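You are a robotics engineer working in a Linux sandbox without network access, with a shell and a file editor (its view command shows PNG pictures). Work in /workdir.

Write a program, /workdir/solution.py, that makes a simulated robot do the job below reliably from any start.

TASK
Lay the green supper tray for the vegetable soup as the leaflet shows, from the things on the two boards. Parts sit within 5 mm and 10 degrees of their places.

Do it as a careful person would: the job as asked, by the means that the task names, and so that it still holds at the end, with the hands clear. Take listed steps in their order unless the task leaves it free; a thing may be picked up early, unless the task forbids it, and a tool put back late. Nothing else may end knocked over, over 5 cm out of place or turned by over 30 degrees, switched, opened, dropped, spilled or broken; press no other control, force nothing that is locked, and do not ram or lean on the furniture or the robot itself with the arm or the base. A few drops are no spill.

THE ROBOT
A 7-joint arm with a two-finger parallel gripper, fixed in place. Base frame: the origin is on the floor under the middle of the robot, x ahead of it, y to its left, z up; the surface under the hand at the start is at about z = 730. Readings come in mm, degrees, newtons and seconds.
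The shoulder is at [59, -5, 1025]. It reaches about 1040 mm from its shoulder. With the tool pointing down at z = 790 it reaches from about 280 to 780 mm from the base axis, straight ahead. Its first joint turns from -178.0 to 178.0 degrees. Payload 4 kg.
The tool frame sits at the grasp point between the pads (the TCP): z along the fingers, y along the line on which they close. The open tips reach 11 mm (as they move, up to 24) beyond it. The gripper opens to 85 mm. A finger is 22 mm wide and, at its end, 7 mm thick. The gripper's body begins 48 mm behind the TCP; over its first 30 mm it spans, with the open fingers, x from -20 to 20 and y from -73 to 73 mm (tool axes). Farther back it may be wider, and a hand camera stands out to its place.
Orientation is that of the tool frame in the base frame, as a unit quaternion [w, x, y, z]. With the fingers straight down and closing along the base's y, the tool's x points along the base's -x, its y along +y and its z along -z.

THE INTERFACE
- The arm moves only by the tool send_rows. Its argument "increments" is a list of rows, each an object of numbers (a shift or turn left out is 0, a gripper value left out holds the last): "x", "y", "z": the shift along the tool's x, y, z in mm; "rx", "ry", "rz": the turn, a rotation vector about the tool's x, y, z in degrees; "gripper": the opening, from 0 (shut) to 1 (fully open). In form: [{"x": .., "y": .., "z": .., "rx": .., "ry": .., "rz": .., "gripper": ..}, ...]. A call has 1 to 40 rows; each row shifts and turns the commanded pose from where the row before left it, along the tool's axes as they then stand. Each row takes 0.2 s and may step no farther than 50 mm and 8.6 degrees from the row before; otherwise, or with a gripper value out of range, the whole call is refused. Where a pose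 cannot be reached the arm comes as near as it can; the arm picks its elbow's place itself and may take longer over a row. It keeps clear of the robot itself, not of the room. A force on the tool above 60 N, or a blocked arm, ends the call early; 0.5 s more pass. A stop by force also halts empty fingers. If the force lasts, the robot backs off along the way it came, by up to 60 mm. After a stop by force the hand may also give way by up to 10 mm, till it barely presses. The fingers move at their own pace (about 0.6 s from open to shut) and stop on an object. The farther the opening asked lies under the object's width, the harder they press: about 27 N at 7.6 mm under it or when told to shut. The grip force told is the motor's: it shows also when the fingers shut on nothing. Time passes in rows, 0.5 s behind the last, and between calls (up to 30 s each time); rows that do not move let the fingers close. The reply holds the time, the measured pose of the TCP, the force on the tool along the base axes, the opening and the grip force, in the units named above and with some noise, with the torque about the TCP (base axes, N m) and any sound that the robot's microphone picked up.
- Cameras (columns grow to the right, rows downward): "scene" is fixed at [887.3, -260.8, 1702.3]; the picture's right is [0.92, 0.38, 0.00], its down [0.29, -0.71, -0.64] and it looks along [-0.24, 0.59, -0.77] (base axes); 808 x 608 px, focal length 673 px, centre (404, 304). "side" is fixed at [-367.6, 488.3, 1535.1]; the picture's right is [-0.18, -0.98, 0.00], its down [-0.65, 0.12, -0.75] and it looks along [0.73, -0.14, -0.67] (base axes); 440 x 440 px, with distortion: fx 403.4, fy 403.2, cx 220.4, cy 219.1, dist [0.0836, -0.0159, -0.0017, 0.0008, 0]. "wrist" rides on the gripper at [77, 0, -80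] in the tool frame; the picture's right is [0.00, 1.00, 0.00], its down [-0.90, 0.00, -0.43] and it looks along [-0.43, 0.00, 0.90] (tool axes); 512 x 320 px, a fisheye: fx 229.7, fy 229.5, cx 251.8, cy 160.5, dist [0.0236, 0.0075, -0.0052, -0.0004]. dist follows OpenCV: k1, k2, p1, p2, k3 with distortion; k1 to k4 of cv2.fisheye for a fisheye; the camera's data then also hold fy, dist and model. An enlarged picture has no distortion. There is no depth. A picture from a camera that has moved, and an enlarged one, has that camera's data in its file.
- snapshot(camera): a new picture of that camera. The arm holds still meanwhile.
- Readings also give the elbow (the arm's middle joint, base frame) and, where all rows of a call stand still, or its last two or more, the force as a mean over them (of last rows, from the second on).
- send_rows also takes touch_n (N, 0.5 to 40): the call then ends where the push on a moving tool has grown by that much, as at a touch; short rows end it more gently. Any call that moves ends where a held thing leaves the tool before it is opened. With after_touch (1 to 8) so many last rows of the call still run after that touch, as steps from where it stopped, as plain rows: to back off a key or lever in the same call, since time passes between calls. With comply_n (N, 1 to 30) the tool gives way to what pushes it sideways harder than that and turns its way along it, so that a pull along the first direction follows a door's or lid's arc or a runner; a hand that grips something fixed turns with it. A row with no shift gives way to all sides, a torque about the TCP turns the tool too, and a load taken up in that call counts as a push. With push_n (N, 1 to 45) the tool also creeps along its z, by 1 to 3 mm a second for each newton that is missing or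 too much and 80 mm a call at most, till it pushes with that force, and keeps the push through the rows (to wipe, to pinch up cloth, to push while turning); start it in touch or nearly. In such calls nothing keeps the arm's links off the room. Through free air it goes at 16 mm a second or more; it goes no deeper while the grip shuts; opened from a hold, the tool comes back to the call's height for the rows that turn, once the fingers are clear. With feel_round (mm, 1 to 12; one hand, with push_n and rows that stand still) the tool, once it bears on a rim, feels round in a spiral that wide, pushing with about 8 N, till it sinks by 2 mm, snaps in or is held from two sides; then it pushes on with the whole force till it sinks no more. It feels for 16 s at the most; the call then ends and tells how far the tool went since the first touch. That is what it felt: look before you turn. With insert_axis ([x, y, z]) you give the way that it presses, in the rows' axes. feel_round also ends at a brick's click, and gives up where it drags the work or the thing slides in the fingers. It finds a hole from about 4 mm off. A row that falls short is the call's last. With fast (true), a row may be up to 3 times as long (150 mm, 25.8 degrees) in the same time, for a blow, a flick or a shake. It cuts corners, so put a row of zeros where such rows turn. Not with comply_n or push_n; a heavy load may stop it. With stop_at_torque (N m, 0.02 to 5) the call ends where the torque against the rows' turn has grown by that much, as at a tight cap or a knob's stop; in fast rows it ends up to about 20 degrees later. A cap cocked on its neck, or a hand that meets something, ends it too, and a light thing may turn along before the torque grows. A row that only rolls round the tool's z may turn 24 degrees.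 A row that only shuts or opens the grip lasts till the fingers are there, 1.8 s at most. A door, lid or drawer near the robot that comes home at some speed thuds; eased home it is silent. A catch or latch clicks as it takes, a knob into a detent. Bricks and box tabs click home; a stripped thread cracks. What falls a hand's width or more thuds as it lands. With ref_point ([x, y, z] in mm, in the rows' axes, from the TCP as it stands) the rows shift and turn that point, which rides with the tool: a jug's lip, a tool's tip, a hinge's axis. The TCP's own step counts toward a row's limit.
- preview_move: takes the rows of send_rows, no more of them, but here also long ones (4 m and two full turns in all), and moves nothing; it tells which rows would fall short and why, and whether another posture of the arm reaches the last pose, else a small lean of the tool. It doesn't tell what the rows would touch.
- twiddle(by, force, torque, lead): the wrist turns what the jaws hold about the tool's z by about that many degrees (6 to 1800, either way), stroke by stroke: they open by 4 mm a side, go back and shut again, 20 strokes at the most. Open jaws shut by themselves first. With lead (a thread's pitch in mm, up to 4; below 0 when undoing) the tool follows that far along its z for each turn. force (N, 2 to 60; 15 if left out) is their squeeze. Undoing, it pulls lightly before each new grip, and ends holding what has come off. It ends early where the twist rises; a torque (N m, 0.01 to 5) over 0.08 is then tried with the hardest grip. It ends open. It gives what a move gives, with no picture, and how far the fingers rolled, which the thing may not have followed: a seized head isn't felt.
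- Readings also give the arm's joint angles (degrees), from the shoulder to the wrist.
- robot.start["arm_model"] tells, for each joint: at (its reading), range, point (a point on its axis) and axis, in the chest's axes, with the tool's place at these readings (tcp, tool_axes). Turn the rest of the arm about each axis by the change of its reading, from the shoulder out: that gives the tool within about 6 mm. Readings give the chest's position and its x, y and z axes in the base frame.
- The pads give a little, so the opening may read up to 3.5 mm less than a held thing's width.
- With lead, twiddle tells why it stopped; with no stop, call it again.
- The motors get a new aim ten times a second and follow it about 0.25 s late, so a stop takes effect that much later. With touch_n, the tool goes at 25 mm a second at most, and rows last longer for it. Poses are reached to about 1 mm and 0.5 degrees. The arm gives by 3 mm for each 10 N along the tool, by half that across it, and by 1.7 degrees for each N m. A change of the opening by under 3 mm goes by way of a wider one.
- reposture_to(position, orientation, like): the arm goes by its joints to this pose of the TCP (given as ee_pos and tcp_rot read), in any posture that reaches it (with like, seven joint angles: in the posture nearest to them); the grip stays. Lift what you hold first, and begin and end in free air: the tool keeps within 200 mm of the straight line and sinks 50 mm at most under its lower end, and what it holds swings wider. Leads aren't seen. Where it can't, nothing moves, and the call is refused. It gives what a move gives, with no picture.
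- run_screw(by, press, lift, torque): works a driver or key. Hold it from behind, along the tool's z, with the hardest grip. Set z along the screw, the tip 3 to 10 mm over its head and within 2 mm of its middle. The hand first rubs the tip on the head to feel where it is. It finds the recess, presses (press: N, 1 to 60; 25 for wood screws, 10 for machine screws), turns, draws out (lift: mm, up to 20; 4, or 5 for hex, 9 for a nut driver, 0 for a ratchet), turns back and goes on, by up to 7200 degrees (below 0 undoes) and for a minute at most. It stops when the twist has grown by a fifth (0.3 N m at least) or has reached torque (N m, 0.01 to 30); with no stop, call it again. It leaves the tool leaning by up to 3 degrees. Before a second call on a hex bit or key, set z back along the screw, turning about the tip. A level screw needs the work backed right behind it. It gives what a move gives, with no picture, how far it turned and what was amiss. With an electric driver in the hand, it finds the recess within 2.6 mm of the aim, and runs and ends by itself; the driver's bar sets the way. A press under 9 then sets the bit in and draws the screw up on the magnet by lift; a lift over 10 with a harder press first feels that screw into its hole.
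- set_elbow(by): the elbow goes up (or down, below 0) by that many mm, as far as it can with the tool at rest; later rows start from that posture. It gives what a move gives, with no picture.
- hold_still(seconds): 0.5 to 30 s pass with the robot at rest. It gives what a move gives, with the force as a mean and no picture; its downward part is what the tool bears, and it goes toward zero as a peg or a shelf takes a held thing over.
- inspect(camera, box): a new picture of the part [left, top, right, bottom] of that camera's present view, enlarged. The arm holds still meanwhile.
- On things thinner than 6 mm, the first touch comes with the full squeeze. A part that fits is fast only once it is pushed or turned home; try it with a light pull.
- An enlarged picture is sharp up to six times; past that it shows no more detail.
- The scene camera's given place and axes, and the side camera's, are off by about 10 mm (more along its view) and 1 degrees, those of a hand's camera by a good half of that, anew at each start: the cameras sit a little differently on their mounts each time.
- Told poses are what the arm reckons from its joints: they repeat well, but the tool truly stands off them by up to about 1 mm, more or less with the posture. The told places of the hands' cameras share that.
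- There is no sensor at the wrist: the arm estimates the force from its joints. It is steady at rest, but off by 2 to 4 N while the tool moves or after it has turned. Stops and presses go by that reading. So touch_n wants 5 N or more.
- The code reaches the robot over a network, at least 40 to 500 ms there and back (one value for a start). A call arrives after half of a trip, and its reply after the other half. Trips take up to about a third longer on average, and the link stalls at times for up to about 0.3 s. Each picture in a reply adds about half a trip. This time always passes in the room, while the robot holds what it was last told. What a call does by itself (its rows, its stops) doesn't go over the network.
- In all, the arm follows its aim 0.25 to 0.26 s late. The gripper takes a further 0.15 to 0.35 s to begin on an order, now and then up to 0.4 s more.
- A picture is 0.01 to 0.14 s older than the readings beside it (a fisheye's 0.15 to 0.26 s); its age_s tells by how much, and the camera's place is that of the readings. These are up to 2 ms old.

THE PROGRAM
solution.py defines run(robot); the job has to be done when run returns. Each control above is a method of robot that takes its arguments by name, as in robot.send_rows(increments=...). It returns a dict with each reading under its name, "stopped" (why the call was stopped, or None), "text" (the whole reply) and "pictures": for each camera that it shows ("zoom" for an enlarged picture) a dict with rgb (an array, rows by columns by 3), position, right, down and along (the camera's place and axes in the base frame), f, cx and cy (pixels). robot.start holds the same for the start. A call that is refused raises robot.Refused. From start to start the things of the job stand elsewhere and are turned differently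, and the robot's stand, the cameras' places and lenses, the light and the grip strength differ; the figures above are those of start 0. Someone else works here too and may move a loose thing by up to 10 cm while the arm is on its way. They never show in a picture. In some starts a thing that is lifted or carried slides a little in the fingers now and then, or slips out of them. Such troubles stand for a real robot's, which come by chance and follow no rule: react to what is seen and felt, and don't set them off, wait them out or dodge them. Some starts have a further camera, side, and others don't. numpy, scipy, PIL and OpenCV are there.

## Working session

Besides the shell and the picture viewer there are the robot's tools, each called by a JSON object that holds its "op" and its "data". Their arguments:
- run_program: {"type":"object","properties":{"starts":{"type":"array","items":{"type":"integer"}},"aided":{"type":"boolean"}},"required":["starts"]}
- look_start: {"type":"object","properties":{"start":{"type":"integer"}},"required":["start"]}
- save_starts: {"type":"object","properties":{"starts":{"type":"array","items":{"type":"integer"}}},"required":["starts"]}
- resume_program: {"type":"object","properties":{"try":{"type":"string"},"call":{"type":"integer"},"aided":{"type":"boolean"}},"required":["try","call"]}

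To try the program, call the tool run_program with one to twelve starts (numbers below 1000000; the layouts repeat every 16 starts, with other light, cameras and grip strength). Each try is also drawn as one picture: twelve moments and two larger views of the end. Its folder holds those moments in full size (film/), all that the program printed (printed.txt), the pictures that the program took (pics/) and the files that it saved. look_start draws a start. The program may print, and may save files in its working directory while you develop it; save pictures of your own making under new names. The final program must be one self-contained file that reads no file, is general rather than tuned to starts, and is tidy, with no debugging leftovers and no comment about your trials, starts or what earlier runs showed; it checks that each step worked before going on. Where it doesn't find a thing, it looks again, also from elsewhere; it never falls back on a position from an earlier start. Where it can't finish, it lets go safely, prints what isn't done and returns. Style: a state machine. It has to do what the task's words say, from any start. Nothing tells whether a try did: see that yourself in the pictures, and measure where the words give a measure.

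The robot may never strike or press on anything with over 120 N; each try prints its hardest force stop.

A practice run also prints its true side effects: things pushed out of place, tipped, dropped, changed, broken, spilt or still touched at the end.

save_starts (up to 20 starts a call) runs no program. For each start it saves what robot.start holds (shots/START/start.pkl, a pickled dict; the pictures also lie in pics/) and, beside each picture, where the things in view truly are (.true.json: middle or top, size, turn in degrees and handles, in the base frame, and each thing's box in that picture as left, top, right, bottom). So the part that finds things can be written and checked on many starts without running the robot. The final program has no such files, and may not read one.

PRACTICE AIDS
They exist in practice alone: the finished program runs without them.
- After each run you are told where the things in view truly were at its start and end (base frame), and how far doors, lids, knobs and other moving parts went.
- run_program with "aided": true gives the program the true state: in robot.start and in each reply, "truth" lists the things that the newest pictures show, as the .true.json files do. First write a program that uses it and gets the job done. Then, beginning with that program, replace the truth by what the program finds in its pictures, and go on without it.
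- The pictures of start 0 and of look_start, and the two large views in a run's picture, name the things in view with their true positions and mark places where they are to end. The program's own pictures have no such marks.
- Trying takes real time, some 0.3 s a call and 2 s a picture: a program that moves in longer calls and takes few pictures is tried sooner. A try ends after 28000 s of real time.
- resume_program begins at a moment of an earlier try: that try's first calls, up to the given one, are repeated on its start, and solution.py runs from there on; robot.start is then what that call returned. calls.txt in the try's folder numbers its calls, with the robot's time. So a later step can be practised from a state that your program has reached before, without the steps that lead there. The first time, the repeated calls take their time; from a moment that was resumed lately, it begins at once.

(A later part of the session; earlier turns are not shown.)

```bash
cd /workdir && cat src/a_base.py src/b_shape.py src/c_view.py src/d_fit.py
```

```text
import collections
import contextlib
import enum
import functools
import typing

import cv2
import numpy as np
from scipy import ndimage
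from scipy.spatial import ConvexHull
from scipy.spatial.transform import Rotation

# ---------------------------------------------------------------- geometry

UP = np.array([0.0, 0.0, 1.0])
FINGERS_DOWN = np.diag([1.0, -1.0, -1.0, 1.0])


def frame(shift=(0, 0, 0), turn=(0, 0, 0)):
    """A rigid transform from a shift (mm) and a rotation vector (degrees), or a stack of them."""
    shift, turn = np.broadcast_arrays(np.array(shift, float), np.array(turn, float))
    pose = np.zeros(shift.shape[:-1] + (4, 4))
    pose[..., :3, :3] = Rotation.from_rotvec(turn.copy(), degrees=True).as_matrix()
    pose[..., :3, 3], pose[..., 3, 3] = shift, 1
    return pose


def flat(x, y, z=0.0, yaw=0.0):
    return frame((x, y, z), (0, 0, yaw))


def inverse(pose):
    return np.linalg.inv(pose)


def apply(pose, points):
    """Transforms points by one pose, or a list of points by each of a stack of poses."""
    shift = pose[:3, 3] if pose.ndim == 2 else pose[..., None, :3, 3]
    return np.asarray(points, float) @ pose[..., :3, :3].swapaxes(-1, -2) + shift


def raised(pose, height):
    return frame((0, 0, height)) @ pose


def unit(vectors):
    vectors = np.asarray(vectors, float)
    return vectors / np.maximum(np.linalg.norm(vectors, axis=-1, keepdims=True), 1e-9)


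def wrap(angle, period=360.0):
    return (angle + period / 2) % period - period / 2


def bearing(vectors):
    return np.degrees(np.arctan2(vectors[..., 1], vectors[..., 0]))


def angle_between(a, b):
    return np.degrees(np.arccos(np.clip((unit(a) * unit(b)).sum(-1), -1, 1)))


def heading(angle):
    angle = np.radians(angle)
    return np.stack([np.cos(angle), np.sin(angle), np.zeros_like(angle)], -1)


def rotation_of(pose):
    return Rotation.from_matrix(pose[:3, :3]).as_rotvec(degrees=True)


def tilt_of(pose):
    return angle_between(pose[..., :3, 2], UP)


def difference(a, b):
    """Distance (mm) and angle (degrees) between two poses."""
    return np.linalg.norm(a[:3, 3] - b[:3, 3]), np.linalg.norm(rotation_of(inverse(a) @ b))


def tool_pose(point, yaw, lean=(0, 0)):
    """The tool pointing down with its camera side towards yaw, then leant about its own x and y."""
    return flat(*point, yaw) @ FINGERS_DOWN @ frame(turn=(*lean, 0))


def yaw_and_lean(pose):
    """The inverse of tool_pose."""
    x, y, z, w = Rotation.from_matrix((pose @ FINGERS_DOWN)[:3, :3]).as_quat()
    yaw = wrap(2 * np.degrees(np.arctan2(z, w)))
    return yaw, rotation_of(inverse(tool_pose((0, 0, 0), yaw)) @ pose)[:2]


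def line_of_poses(start, goal, step, turn=0.0):
    """Tool poses along the straight line to a goal; of the ways round to its yaw, they take the nearest to turn."""
    (yaw, lean), (goal_yaw, goal_lean) = yaw_and_lean(start), yaw_and_lean(goal)
    here, there = start[:3, 3], goal[:3, 3]
    turn += wrap(goal_yaw - yaw - turn)
    angle = np.hypot(turn, np.linalg.norm(goal_lean - lean))
    count = int(np.ceil(max(np.linalg.norm(there - here) / step, angle / min(7.0, step / 3.5), 1)))
    return [tool_pose(here + (there - here) * t, yaw + turn * t, lean + (goal_lean - lean) * t)
            for t in np.arange(1, count + 1) / count]


def grid(*axes):
    return np.stack(np.meshgrid(*axes, indexing="ij"), -1).reshape(-1, len(axes)).astype(float)


# ---------------------------------------------------------------- solids


class Solid:
    """A triangle mesh whose faces carry colour names, with any further visible lines (marks) on it."""

    def __init__(self, *pieces, marks=()):
        offsets = np.cumsum([0] + [len(piece[0]) for piece in pieces])
        self.vertices = np.concatenate([piece[0] for piece in pieces] + list(marks))
        self.faces = np.concatenate([piece[1] + offset for piece, offset in zip(pieces, offsets)])
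        self.paint = np.concatenate([piece[2] for piece in pieces])
        corners = self.vertices[self.faces]
        spans = np.cross(corners[:, 1] - corners[:, 0], corners[:, 2] - corners[:, 0])
        self.normals, self.areas, self.middles = unit(spans), np.linalg.norm(spans, axis=1) / 2, corners.mean(1)
        halves = self.faces[:, [0, 1, 1, 2, 2, 0]].reshape(-1, 2)
        order = np.lexsort(np.sort(halves, axis=1).T)
        self.edges, self.sides = halves[order[::2]], (order // 3).reshape(-1, 2)
        left, right = self.sides.T
        self.border = self.paint[left] != self.paint[right]
        self.crease = (self.normals[left] * self.normals[right]).sum(1) < 0.75
        starts = offsets[-1] + np.cumsum([0] + [len(mark) for mark in marks])
        self.marks = np.array([(start + i, start + (i + 1) % len(mark)) for start, mark in zip(starts, marks)
                               for i in range(len(mark))], int).reshape(-1, 2)
        self.low, self.high = self.vertices.min(0), self.vertices.max(0)
        self.centre = (self.low + self.high) / 2
        self.radius = np.linalg.norm(self.vertices - self.centre, axis=1).max()

    def cloud(self):
        """Points about a millimetre and a half apart all over the surface."""
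        return self.surface(int(self.areas.sum() / 2))[0]

    def depth(self, points):
        """How far points lie within the box round the solid."""
        return np.minimum(points - self.low, self.high - points).min(-1)

    def surface(self, count):
        """Evenly spread points on the surface, and the face that each lies on."""
        steps = np.arange(count) + 0.5
        faces = np.searchsorted(np.cumsum(self.areas), steps / count * self.areas.sum())
        across, along = np.sqrt(steps * 0.7549 % 1)[:, None], (steps * 0.5698 % 1)[:, None]
        a, b, c = self.vertices[self.faces[faces]].transpose(1, 0, 2)
        return a + across * (b - a + along * (c - b)), faces


def loft(loops, paint, pose=np.eye(4)):
    """A closed skin over loops of equal length; paint names one colour, or one for each cap and band."""
    loops = np.array(loops, float)
    count, length = loops.shape[:2]
    paint = [paint] * (count + 1) if isinstance(paint, str) else paint
    vertices = np.concatenate([loops.reshape(-1, 3), loops[[0, -1]].mean(1)])
    here = np.arange(length)
    there, last = (here + 1) % length, (count - 1) * length
    bands = [np.c_[there, here, np.full(length, count * length)]]
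    for start in range(0, last, length):
        bands.append(start + np.r_[np.c_[here, there, there + length], np.c_[here, there + length, here + length]])
    bands.append(np.c_[last + here, last + there, np.full(length, count * length + 1)])
    faces = np.concatenate(bands)
    if np.linalg.det(vertices[faces]).sum() < 0:
        faces = faces[:, ::-1]
    return apply(pose, vertices), faces, np.repeat(paint, [len(band) for band in bands])


def circle(radius, z=0.0, count=36):
    angles = np.linspace(0, 2 * np.pi, count, endpoint=False)
    return np.c_[radius * np.cos(angles), radius * np.sin(angles), np.full(count, z)]


def lathe(profile, paint, count=36):
    return loft([circle(radius, z, count) for radius, z in profile], paint)


def rounded(length, width, corner, z):
    return [(x * (length / 2 - corner), y * (width / 2 - corner), z) + corner * heading(90 * quarter + angle)
            for quarter, (x, y) in enumerate([(1, 1), (-1, 1), (-1, -1), (1, -1)]) for angle in range(0, 91, 18)]


def box(low, high, paint, pose=np.eye(4)):
    (x0, y0, z0), (x1, y1, z1) = low, high
    return loft([[(x0, y0, z), (x1, y0, z), (x1, y1, z), (x0, y1, z)] for z in (z0, z1)], paint, pose)


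def bar(start, end, half_x, half_y):
    """A box round a line: its frame and its half sizes."""
    start, end = np.array(start, float), np.array(end, float)
    along = unit(end - start)
    side = unit(np.cross(along, [1.0, 1e-3, 0.0]))
    pose = np.eye(4)
    pose[:3] = np.array([np.cross(side, along), side, along, (start + end) / 2]).T
    return pose, np.array([half_x, half_y, np.linalg.norm(end - start) / 2])


def boxes_solid(boxes):
    return Solid(*[box(-half, half, "black", pose) for pose, half in boxes])


# ---------------------------------------------------------------- the hand

FULL_GAP = 85.0


def tip_reach(gap):
    """How far the finger tips stand beyond the TCP."""
    return np.sqrt(57.5 ** 2 - (gap / 2 - 5.7) ** 2) - 33.0


def hand_boxes(gap):
    """The hand as boxes in the tool frame; the two pads come first."""
    tip, face = tip_reach(gap), gap / 2
    swing = np.radians(46.0 * (1 - gap / FULL_GAP))
    knuckle_y, knuckle_z = 30.6 + 31.8 * np.cos(swing - 0.13), -83.5 + 31.8 * np.sin(swing - 0.13)
    finger = [((face + 3.3, tip - 37.5), (face + 3.3, tip), 11.0, 3.3),
              ((face + 10.0, tip - 45.0), (face + 10.0, tip - 6.3), 7.5, 3.5),
              ((13.0, -78.0), (face + 7.6, tip - 39.0), 19.5, 6.0),
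              ((face + 8.0, tip - 43.0), (face + 30.0, tip - 50.0), 13.5, 5.5),
              ((knuckle_y, knuckle_z - 5.0), (face + 25.0, tip - 47.0), 13.5, 6.0),
              ((30.0, -84.0), (knuckle_y, knuckle_z), 6.0, 9.0)]
    boxes = [bar((0, side * a[0], a[1]), (0, side * b[0], b[1]), half_x, half_y)
             for a, b, half_x, half_y in finger for side in (1, -1)]
    return boxes + [bar((0, 0, -68), (0, 0, -48), 15, 27), bar((0, 0, -100), (0, 0, -68), 15, 41),
                    bar((0, 0, -200), (0, 0, -98), 37, 37), bar((0, 0, -350), (0, 0, -200), 46, 46),
                    bar((-43, 0, -121), (-43, 0, -82), 12, 13), bar((86, 0, -110.5), (74.5, 0, -87), 12, 13),
                    bar((53, 0, -124), (53, 0, -104), 18, 5), bar((56, 0, -168), (56, 0, -135), 21, 46)]


@functools.cache
def hand_solid(gap):
    return boxes_solid(hand_boxes(gap))


@functools.cache
def fingers_solid(gap):
    """What the hand's own camera can see of the hand."""
    return boxes_solid(hand_boxes(gap)[:14])


@functools.cache
def hand_points(gap):
    """Points on the hand: a close-set group on the fingers, and one on all the rest."""
    boxes = hand_boxes(gap)
    groups = []
    for group, spacing in ((boxes[:4], 4.0), (boxes[4:], 14.0)):
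        points = []
        for pose, half in group:
            spots = grid(*(np.linspace(-1, 1, int(2 * side / spacing) + 2) for side in half))
            points.append(apply(pose, half * spots[(abs(spots) == 1).sum(1) > (spacing < 10)]))
        groups.append(np.concatenate(points))
    return groups

# ---------------------------------------------------------------- pictures and cameras

# Against the cloth's white: log brightness, red over green, green over blue; then their spreads.
COLOURS = {"cloth": (-0.10, 0.02, 0.00, 0.35, 0.040, 0.035), "pink": (-0.45, 0.30, -0.14, 0.35, 0.200, 0.090),
           "white": (-0.15, -0.02, 0.11, 0.32, 0.045, 0.050), "black": (-1.35, 0.03, 0.05, 0.40, 0.080, 0.080),
           "wood": (-0.42, 0.18, 0.40, 0.30, 0.040, 0.065), "walnut": (-1.25, 0.27, 0.30, 0.45, 0.080, 0.110),
           "toast": (-0.45, 0.22, 0.62, 0.32, 0.045, 0.100), "yellow": (-0.22, 0.145, 1.00, 0.30, 0.045, 0.220),
           "oil": (-0.20, 0.035, 0.66, 0.28, 0.035, 0.120), "green": (-0.90, -0.22, 0.58, 0.30, 0.100, 0.200),
           "tray": (-0.50, -0.54, 0.19, 0.35, 0.110, 0.060), "blue": (-1.30, -0.15, -0.27, 0.35, 0.080, 0.150),
           "red": (-0.92, 0.49, 0.40, 0.28, 0.080, 0.090), "purple": (-1.40, 0.46, -0.45, 0.35, 0.140, 0.180),
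           "crumb": (-0.15, 0.14, 0.53, 0.22, 0.030, 0.055)}


class Camera:
    """A camera whose true place differs from the told one by a small correction."""

    def __init__(self, name, picture, tool):
        self.name, self.on_hand = name, name == "wrist"
        self.mount = (inverse(tool) if self.on_hand else np.eye(4)) @ told_pose(picture)
        self.f, self.centre = picture["f"], np.array([picture["cx"], picture["cy"]])
        self.size = np.array(picture["rgb"].shape[1::-1])
        self.correction = np.eye(4)
        self.white = cloth_white([picture["rgb"]])

    def pose(self, tool):
        return (tool if self.on_hand else np.eye(4)) @ self.mount @ self.correction

    def box(self, centre, radius, tool):
        """The part of the whole picture that shows a ball; None where its middle lies outside."""
        local = apply(inverse(self.pose(tool)), centre)
        local = local + min(radius, 0.9 * local[2]) * np.r_[[(0, 0, 0)], heading(np.arange(0, 360, 90))]
        off_axis = np.radians(angle_between(local, UP))[:, None]
        pixels = self.centre + self.f * unit(local[:, :2]) * (off_axis if self.on_hand else np.tan(off_axis))
        if local[0, 2] < 0 or (pixels[0] < 0).any() or (pixels[0] > self.size).any():
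            return None
        least = self.size.max() / 12
        low, high = np.minimum(pixels.min(0), pixels[0] - least), np.maximum(pixels.max(0), pixels[0] + least)
        return [int(edge) for edge in (*np.maximum(low, 0), *np.minimum(high, self.size))]


class View:
    """One pinhole picture with its camera's data, and the tool's pose and the robot's bodies when it was taken."""

    def __init__(self, picture, camera, tool, bodies):
        self.rgb = np.ascontiguousarray(picture["rgb"], dtype=np.uint8)
        self.camera, self.tool, self.bodies = camera, tool, bodies
        self.told = told_pose(picture)
        self.f = picture["f"]
        self.centre = np.array([picture["cx"], picture["cy"]]) - 0.5
        self.size = np.array(self.rgb.shape[1::-1])
        self.own = np.eye(4)

    @property
    def pose(self):
        return self.told @ self.camera.correction @ self.own

    @property
    def eye(self):
        return self.pose[:3, 3]

    def colours(self):
        """For each named colour, how surely each pixel has it (0 to 255)."""
        smooth = cv2.GaussianBlur(self.rgb.astype(np.float32), (0, 0), 1.1)
        red, green, blue = cv2.split(np.log((smooth + 6) / (self.camera.white + 6)))
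        features = (green, red - green, green - blue)
        odds = np.array([np.exp(-0.5 * sum(((feature - mean) / spread) ** 2
                                           for feature, mean, spread in zip(features, model[:3], model[3:])))
                         for model in COLOURS.values()])
        shares = dict(zip(COLOURS, (255 * odds / (odds.sum(0) + 0.01)).astype(np.uint8)))
        return dict(shares, dark=shares["black"] + shares["walnut"], toast=shares["toast"] + shares["crumb"])

    def colour_at(self, paints, pixels):
        """How surely the pixels have the colours named for their first axis; unknown colours count half."""
        found = np.full(pixels.shape[:-1], 0.5)
        for paint in self.colours.keys() & set(paints):
            found[paints == paint] = sample(self.colours[paint], pixels[paints == paint]) / 255
        return found

    def project(self, points):
        local = apply(inverse(self.pose), points)
        return local[..., :2] / np.maximum(local[..., 2:], 1.0) * self.f + self.centre

    def rays(self, pixels):
        local = np.concatenate([(pixels - self.centre) / self.f, np.ones_like(pixels[..., :1])], -1)
< truncated lines 342-433 >
...> 0.88 and 0 < min(a, b) and max(a, b) < len(score) - 1:
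                found[k] = np.array([a + peak_shift(*score[a - 1:a + 2, b]),
                                     b + peak_shift(*score[a, b - 1:b + 2])]) - (reach - half)
        if len(found) > 1:
            tracks += [(patch, k, *views[k].project(plane[i, j] + [*(shift * step), 0])) for k, shift in found.items()]
    return np.array(tracks).reshape(-1, 4)


def peak_shift(before, at, after):
    """Where the top of a parabola through three neighbouring values lies."""
    return 0.5 * (before - after) / np.minimum(before - 2 * at + after, -1e-9)


def calibrate(views, middle, table_z):
    """Corrects the cameras until all views agree on the cloth's pattern; returns the table's height and the misfit."""
    cameras = list(dict.fromkeys(view.camera for view in views))
    for camera in cameras:
        camera.white = cloth_white([view.rgb for view in views if view.camera is camera])
    hand_views = [view for view in views if view.camera.on_hand]
    spread = np.r_[np.tile([10, 10, 10, 1, 1, 1], len(cameras)),
                   np.tile([0.4, 0.4, 0.4, 0.05, 0.05, 0.05], len(hand_views)), 1.5]

    def misfits(values, tracks):
        changes = frame(*values[:-1].reshape(-1, 2, 3).swapaxes(0, 1))
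        for camera, change in zip(cameras, changes):
            camera.correction = change
        for view, change in zip(hand_views, changes[len(cameras):]):
            view.own = change
        spots = np.zeros((len(tracks), 2))
        for k, view in enumerate(views):
            spots[tracks[:, 1] == k] = view.on_level(tracks[tracks[:, 1] == k, 2:], table_z + values[-1])[:, :2]
        _, patch, counts = np.unique(tracks[:, 0], return_inverse=True, return_counts=True)
        means = np.transpose([np.bincount(patch, axis) / counts for axis in spots.T])
        return (spots - means[patch]).ravel()

    values, scatter = np.zeros(len(spread)), np.inf
    misfits(values, np.zeros((0, 4)))
    for k, camera in enumerate(cameras):
        if not camera.on_hand:
            shift = coarse_shift([view for view in views if view.camera is camera], hand_views, middle)
            values[6 * k:6 * k + 3] = shift @ camera.mount[:3, :3]
    misfits(values, np.zeros((0, 4)))
    for search in (38, 6, 4):
        tracks = cloth_matches(views, middle, table_z + values[-1], search)
        if len(tracks) < 100:
            return table_z, np.inf
        errors = misfits(values, tracks)
        for _ in range(6):
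            slopes = np.transpose([misfits(values + 1e-3 * way, tracks) - errors for way in np.eye(len(values))]) * 1e3
            scatter = max(1.5 * np.median(abs(errors)), 0.1)
            weights = 1 / (1 + (errors / (2 * scatter)) ** 2) / max(scatter, 0.3) ** 2
            normal = slopes.T @ (slopes * weights[:, None]) + np.diag(spread ** -2)
            values = values - np.linalg.solve(normal, slopes.T @ (weights * errors) + values / spread ** 2)
            errors = misfits(values, tracks)
    return table_z + values[-1], scatter
# ---------------------------------------------------------------- matching solids to pictures

FAINT, SURE = 0.12, 0.27
SCATTER = np.r_[np.zeros((1, 6)), np.random.default_rng(0).normal(size=(63, 6))]


class Sighting(typing.NamedTuple):
    """A fitted pose, the shares of its edges and colours that the pictures bear out, and how many views show it."""
    pose: np.ndarray
    support: float = 0.0
    fill: float = 0.0
    seen: float = 0.0

    @property
    def merit(self):
        return self.support * min(self.fill / 0.5, 1.0)


def hidden(points, camera_pose, bodies):
    """Which points the bodies (solid, pose) hide from a camera."""
    to_camera = inverse(camera_pose)
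    local = apply(to_camera, points)
    depth = np.maximum(local[:, 2], 1.0)
    rays = (local / depth[:, None]).astype(np.float32)
    covered = local[:, 2] < 5
    for solid, pose in bodies:
        placed = to_camera @ pose
        centre = apply(placed, solid.centre)
        near = (np.linalg.norm(np.cross(unit(rays), centre), axis=1) < solid.radius) & ~covered
        if not near.any():
            continue
        facing = ((apply(inverse(placed), (0, 0, 0)) - solid.middles) * solid.normals).sum(1) > 1e-3
        a, b, c = apply(placed, solid.vertices)[solid.faces[facing]].transpose(1, 0, 2)
        walls = np.array([np.cross(b, c), np.cross(c, a), np.cross(a, b)])
        walls = (walls / (walls[0] * a).sum(1)[:, None]).astype(np.float32)
        shares = rays[near] @ walls.transpose(0, 2, 1)
        covered[near] = ((shares.min(0) > 0) & (shares.sum(0) * (depth[near, None] - 2.5) > 1)).any(1)
    return covered


def contour(solid, pose, view, bodies, count=160):
    """Visible points on the solid's edges: place, outward normal in the picture, colour, weight, whether a border."""
    eye = apply(inverse(pose), view.eye)
    front = (((eye - solid.middles) * solid.normals).sum(1) > 0)[solid.sides]
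    border = (front[:, 0] != front[:, 1]) | (front.all(1) & solid.border)
    chosen = np.flatnonzero(border | (front.all(1) & solid.crease))
    edges = np.r_[np.where(front[chosen, :1], solid.edges[chosen], solid.edges[chosen, ::-1]), solid.marks]
    faces = np.r_[np.where(front[chosen, 0], *solid.sides[chosen].T), np.zeros(len(solid.marks), int)]
    weights = np.r_[np.where(border[chosen], 1.0, 0.4), np.ones(len(solid.marks))]
    border = np.r_[border[chosen], np.zeros(len(solid.marks), bool)]
    corners = apply(pose, solid.vertices)[edges]
    spans = np.diff(view.project(corners), axis=1)[:, 0]
    lengths = np.linalg.norm(spans, axis=1) + 1e-6
    ends = np.cumsum(lengths)
    spots = (np.arange(count) + 0.5) / count * ends[-1]
    which = np.searchsorted(ends, spots)
    share = ((ends[which] - spots) / lengths[which])[:, None]
    points = corners[which, 0] * share + corners[which, 1] * (1 - share)
    keep = view.shows(view.project(points))
    keep[keep] = ~hidden(points[keep], view.pose, [(solid, pose)] + bodies + view.bodies)
    which = which[keep]
    return points[keep], unit(spans[which, ::-1] * (-1, 1)), solid.paint[faces[which]], weights[which], border[which]


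def edge_candidates(view, pixels, normals, paints, border, scale, reach):
    """The likeliest edges within reach (mm) along each normal: their offsets (mm) and merits (0 to 1)."""
    depth, sharpness = max(round(1.8 * scale), 2), max(0.3 * scale, 1.1)
    offsets = np.arange(-int(reach * scale) - 2 * depth, int(reach * scale) + 2 * depth + 1)
    spots = pixels[:, None] + offsets[:, None] * normals[:, None]
    sideways = (normals[:, ::-1] * (1, -1))[:, None] * sharpness
    rgb = np.mean([sample(view.rgb, spots + k * sideways) for k in (-2, -1, 0, 1, 2)], axis=0, dtype=np.float32)
    grey = rgb.mean(2, keepdims=True)
    slope = ndimage.gaussian_filter1d(2.5 * rgb - 1.5 * grey, sharpness, axis=1, order=1) * sharpness
    strength = np.linalg.norm(slope / (ndimage.uniform_filter1d(grey, 2 * depth + 1, axis=1) + 15), axis=2)
    colour = ndimage.uniform_filter1d(view.colour_at(paints, spots), depth | 1, axis=1)
    inside, outside = np.roll(colour, depth, axis=1), np.roll(colour, -depth, axis=1)
    agreement = np.where(border[:, None], inside * (1 - 0.5 * outside), np.maximum(inside, outside))
    before, after = np.roll(strength, 1, axis=1), np.roll(strength, -1, axis=1)
    peaks = (strength > before) & (strength >= after) & (abs(offsets) <= reach * scale) & view.shows(spots, 4)
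    merits = peaks * strength ** 2 / (strength ** 2 + 0.05 ** 2) * (0.3 + 0.7 * agreement)
    places = (offsets + peak_shift(before, strength, after).clip(-1, 1)) / scale
    best = np.argsort(-merits, axis=1)[:, :5]
    return np.take_along_axis(places, best, 1), np.take_along_axis(merits, best, 1)


def edge_system(solid, pose, views, bodies, pivot, reach):
    """Edge candidates of all views, and how each edge point moves with the pose and with its view's own error."""
    nudges = pivot @ frame(*(0.1 * np.eye(6)).reshape(6, 2, 3).swapaxes(0, 1)) @ inverse(pivot)
    rows = []
    for k, view in enumerate(views):
        points, normals, paints, weights, border = contour(solid, pose, view, bodies)
        if len(points) < 8:
            continue
        pixels, scale = view.project(points), view.scale_at(points.mean(0))
        slopes = np.zeros((len(points), 6 + 2 * len(views)))
        slopes[:, :6] = ((view.project(apply(nudges, points)) - pixels) * normals).sum(2).T / (0.1 * scale)
        slopes[:, 6 + 2 * k:8 + 2 * k] = normals * (0.3 if view.camera.on_hand else 0.9)
        candidates = edge_candidates(view, pixels, normals, paints, border, scale, max(reach, 4 / scale))
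        rows.append((slopes, *candidates, weights * min(scale, 1.5), np.full(len(points), 0.7 / scale)))
    return [np.concatenate(column) for column in zip(*rows)]


def fit(solid, guess, views, bodies, spread, pivot=None):
    """The pose that suits the views best; spread gives the guess's doubt along and about the pivot's axes."""
    pivot = frame(guess[:3, 3]) if pivot is None else pivot
    spread = np.array(spread, float)
    stiffness = np.r_[spread ** -2, np.ones(2 * len(views))]
    doubt = spread[:3].max() + np.radians(spread[3:].max()) * solid.radius / 2
    change, pose, support = np.zeros(6), guess, 0.0
    for reach, scatter in ((min(2.5 * doubt + 2, 28), 1.0), (min(doubt + 2, 7), 0.2), (2.5, 0.0)):
        system = edge_system(solid, pose, views, bodies, pivot, reach)
        if not system:
            return Sighting(guess)
        slopes, places, merits, weights, grain = system
        starts = SCATTER[:int(63 * scatter) + 1] * spread * scatter
        values = np.pad(starts, ((0, 0), (0, 2 * len(views))))
        anchor = np.r_[change, np.zeros(2 * len(views))]
        for tolerance in np.geomspace(reach / 2.5, max(reach / 12, 0.5), 6):
            width = np.hypot(tolerance, grain)
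            gaps = (places - (values @ slopes.T)[..., None]).astype(np.float32)
            pulls = merits * np.exp(-0.5 * (gaps / width[:, None]) ** 2)
            best = pulls.argmax(2)[..., None]
            gap, pull = (np.take_along_axis(table, best, 2)[..., 0] for table in (gaps, pulls))
            weighted = slopes.T * (pull * weights / (4 * np.hypot(0.5, width / 3) ** 2))[:, None]
            drive = weighted @ gap[..., None] - (stiffness * (values + anchor))[..., None]
            values = values + np.linalg.solve(weighted @ slopes + np.diag(stiffness), drive)[..., 0]
        supports = pull @ weights / weights.sum()
        winner = (supports - 0.002 * (stiffness * (values + anchor) ** 2)[:, :6].sum(1)).argmax()
        change, support = change + values[winner, :6], supports[winner]
        pose = pivot @ frame(values[winner, :3], values[winner, 3:6]) @ inverse(pivot) @ pose
    return Sighting(pose, support, *colour_fill(solid, pose, views, bodies))


def colour_fill(solid, pose, views, bodies):
    """How well the solid's visible surface has its colours, and the sum of its visible shares over the views."""
    points, faces = solid.surface(200)
    points, normals = apply(pose, points), solid.normals[faces] @ pose[:3, :3].T
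    total = weight = seen = 0.0
    for view in views:
        facing = (unit(view.eye - points) * normals).sum(1).clip(0) * (solid.paint[faces] != "any")
        facing[facing > 0] *= ~hidden(points[facing > 0], view.pose, [(solid, pose)])
        pixels = view.project(points)
        visible = facing * view.shows(pixels)
        visible[visible > 0] *= ~hidden(points[visible > 0], view.pose, bodies + view.bodies)
        total += visible @ view.colour_at(solid.paint[faces], pixels)
        weight += visible.sum()
        seen += visible.sum() / max(facing.sum(), 1e-6)
    return total / max(weight, 1e-6), seen


def colour_volume(paints, views, points):
    """How far all views that show a point agree that it has one of the colours."""
    roots, counts = np.zeros(points.shape[:-1], np.float32), np.zeros(points.shape[:-1], np.float32)
    middle = points.reshape(-1, 3).mean(0)
    for view in views:
        coarse = grid(*(np.arange(4, size, 8) for size in view.size[::-1]))[:, ::-1]
        clear = ~hidden(view.on_level(coarse, middle[2]), view.pose, view.bodies)
        clear = cv2.resize(clear.reshape(len(range(4, view.size[1], 8)), -1).astype(np.float32), tuple(view.size))
        share = cv2.blur(sum(view.colours[paint] / np.float32(255) for paint in paints), (5, 5))
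        found = sample(np.dstack([np.sqrt(share.clip(0)) * clear, clear]), view.project(points))
        roots += found[..., 0]
        counts += found[..., 1]
    return (roots / (counts + 0.3)) ** 2


def probes(solid, attitude):
    """Points within the solid's coloured skin, and points a little beside it."""
    count = int(max(solid.areas.sum() / 250, 100))
    points, faces = solid.surface(count)
    within = apply(attitude, (points - solid.normals[faces])[solid.paint[faces] != "any"])
    beside = apply(attitude, solid.surface(3000)[0]) + 15 * heading(137.5 * np.arange(3000))
    walls = ConvexHull(apply(attitude, solid.vertices)[:, :2]).equations
    beside = beside[(beside[:, :2] @ walls[:, :2].T + walls[:, 2]).max(1) > 6]
    return within, beside[::int(len(beside) / (0.6 * count)) + 1]


def proposals(solid, attitudes, views, region, half, levels, taken=(), cell=5.0):
    """Rough poses in a region, best first, where the colours form the solid's shape, besides the poses taken."""
    corners = apply(attitudes, solid.vertices)
    pad = int((abs(corners[..., :2]).max() + 15) / cell) + 2
    counts = [int(2 * side / cell) + 1 for side in half]
    axes = [np.arange(-pad, count + pad) * cell - side for count, side in zip(counts, half)]
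    axes.append(np.arange(0, corners[..., 2].max() + max(levels) + 2 * cell, cell))
    points = apply(region, grid(*axes)).reshape(*map(len, axes), 3)
    volume = colour_volume(views[0].colours.keys() & set(solid.paint), views, points)
    for pose in taken:
        volume[solid.depth(apply(inverse(pose), points)) > -9] = 0
    volume = np.ascontiguousarray(volume.transpose(2, 0, 1))

    def mean_at(spots):
        cells = np.round(spots / cell).astype(int) + (pad, pad, 0)
        return sum(volume[max(k, 0), i:i + counts[0], j:j + counts[1]] for i, j, k in cells) / len(cells)

    trials, scores = [], []
    for attitude in attitudes:
        within, beside = probes(solid, attitude)
        trials += [raised(attitude, level) for level in levels]
        scores += [mean_at(within + level * UP) - mean_at(beside + level * UP) for level in levels]
    best, choice = np.max(scores, axis=0), np.argmax(scores, axis=0)
    tops = np.argwhere((best == ndimage.maximum_filter(best, 5)) & (best > max(0.4 * best.max(), 0.05)))
    return [region @ flat(i * cell - half[0], j * cell - half[1]) @ trials[choice[i, j]]
            for i, j in sorted(tops.tolist(), key=lambda top: -best[tuple(top)])]
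```

```bash
cd /workdir && sed -n 84,185p src/c_view.py; cat build.sh
```

```text
    def rays(self, pixels):
        local = np.concatenate([(pixels - self.centre) / self.f, np.ones_like(pixels[..., :1])], -1)
        return local @ self.pose[:3, :3].T

    def on_level(self, pixels, z):
        rays = self.rays(pixels)
        return self.eye + rays * ((z - self.eye[2]) / np.minimum(rays[..., 2:], -1e-3))

    def shows(self, pixels, margin=2):
        return ((pixels > margin) & (pixels < self.size - 1 - margin)).all(-1)

    def scale_at(self, point):
        """Pixels per mm at a point."""
        return self.f / max(apply(inverse(self.pose), point)[2], 1.0)


def told_pose(picture):
    pose = np.eye(4)
    axes = np.array([picture["right"], picture["down"], picture["along"]], float).T
    pose[:3, :3] = Rotation.from_matrix(axes).as_matrix()
    pose[:3, 3] = picture["position"]
    return pose


def sample(image, pixels):
    """Bilinear look-up of an image at an array of pixel positions; zero outside."""
    shape = pixels.shape[:-1]
    count = int(np.prod(shape))
    if count == 0:
        return np.zeros(shape + image.shape[2:], image.dtype)
    padded = np.zeros((-(-count // 1024) * 1024, 2), np.float32)
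    padded[:count] = np.clip(pixels.reshape(-1, 2), -1e4, 1e4)
    found = cv2.remap(image, padded.reshape(-1, 1024, 2), None, cv2.INTER_LINEAR)
    return found.reshape((-1,) + image.shape[2:])[:count].reshape(shape + image.shape[2:])


def pinkness(rgb):
    red, green, blue = cv2.split(cv2.GaussianBlur(rgb.astype(np.float32), (0, 0), 1.0))
    return np.clip((red + blue - 2 * green) / (red + green + blue + 30), 0, 1)


def cloth_white(pictures):
    """The colour of the bright ground between the cloth's pink flowers."""
    grounds = []
    for rgb in pictures:
        smooth = cv2.GaussianBlur(rgb.astype(np.float32), (0, 0), 0.8)
        red, green, blue = cv2.split(smooth)
        flowers = (pinkness(rgb) > 0.1) & (blue > 1.06 * green) & (red > 1.25 * green) & (red > 80)
        grounds.append(smooth[cv2.blur(flowers.astype(np.float32), (25, 25)) > 0.08])
    ground = np.concatenate(grounds)
    if len(ground) < 500:
        return np.full(3, 180, np.float32)
    low, high = np.percentile(ground[:, 1], (60, 90))
    return np.median(ground[(ground[:, 1] >= low) & (ground[:, 1] <= high)], axis=0)


def coarse_shift(views, reference, middle):
    """The level shift that lays the tray and the boards of some views onto those of the reference views."""
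    step, reach = 5.0, 26
    plane = middle + grid(*[np.arange(-750, 750, step)] * 2, [0]).reshape(300, 300, 3)
    plans = [sum(sample(np.dstack([view.colours["tray"], view.colours["wood"]]) / np.float32(255) - np.float32(0.3),
                        view.project(plane)) for view in group).clip(-0.3, 0.5) for group in (reference, views)]
    score = cv2.matchTemplate(plans[0], plans[1][reach:-reach, reach:-reach], cv2.TM_CCORR)
    return np.r_[np.subtract(np.unravel_index(score.argmax(), score.shape), reach) * step, 0]


def cloth_matches(views, middle, table_z, search):
    """Tracks of tablecloth patches over the views: (patch, view, column, row) in each line."""
    step, half = 1.5, 14
    xs, ys = (np.arange(c - 750, c + 750, step) for c in middle[:2])
    plane = grid(xs, ys, [table_z]).reshape(len(xs), len(ys), 3)
    maps, covers = [], []
    for view in views:
        pixels = view.project(plane)
        sharp = (view.f * (view.eye[2] - table_z) / ((plane - view.eye) ** 2).sum(-1)) > 0.35
        cover = view.shows(pixels) & sharp
        maps.append(sample(pinkness(view.rgb), pixels) * cover)
        covers.append(cv2.erode(cover.astype(np.uint8), np.ones((2 * half + 5,) * 2)))
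    reach = half + int(search / step)
    tracks = []
    corners = grid(np.arange(reach, len(xs) - reach, 20), np.arange(reach, len(ys) - reach, 20)).astype(int)
    for patch, (i, j) in enumerate(corners):
        cuts = {k: maps[k][i - half:i + half + 1, j - half:j + half + 1]
                for k in range(len(views)) if covers[k][i, j]}
        cuts = {k: cut for k, cut in cuts.items() if cut.std() > 0.03}
        if len(cuts) < 2:
            continue
        first = max(cuts, key=lambda k: np.percentile(cuts[k], 70))
        found = {first: np.zeros(2)}
        for k in set(cuts) - {first}:
            score = cv2.matchTemplate(maps[k][i - reach:i + reach + 1, j - reach:j + reach + 1], cuts[first],
                                      cv2.TM_CCOEFF_NORMED)
            a, b = np.unravel_index(score.argmax(), score.shape)
            if score[a, b] > 0.88 and 0 < min(a, b) and max(a, b) < len(score) - 1:
                found[k] = np.array([a + peak_shift(*score[a - 1:a + 2, b]),
                                     b + peak_shift(*score[a, b - 1:b + 2])]) - (reach - half)
        if len(found) > 1:
            tracks += [(patch, k, *views[k].project(plane[i, j] + [*(shift * step), 0])) for k, shift in found.items()]
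    return np.array(tracks).reshape(-1, 4)


def peak_shift(before, at, after):
#!/bin/bash
cd /workdir; cat "$@" > solution.py; python3 -m py_compile solution.py && wc -l solution.py
```

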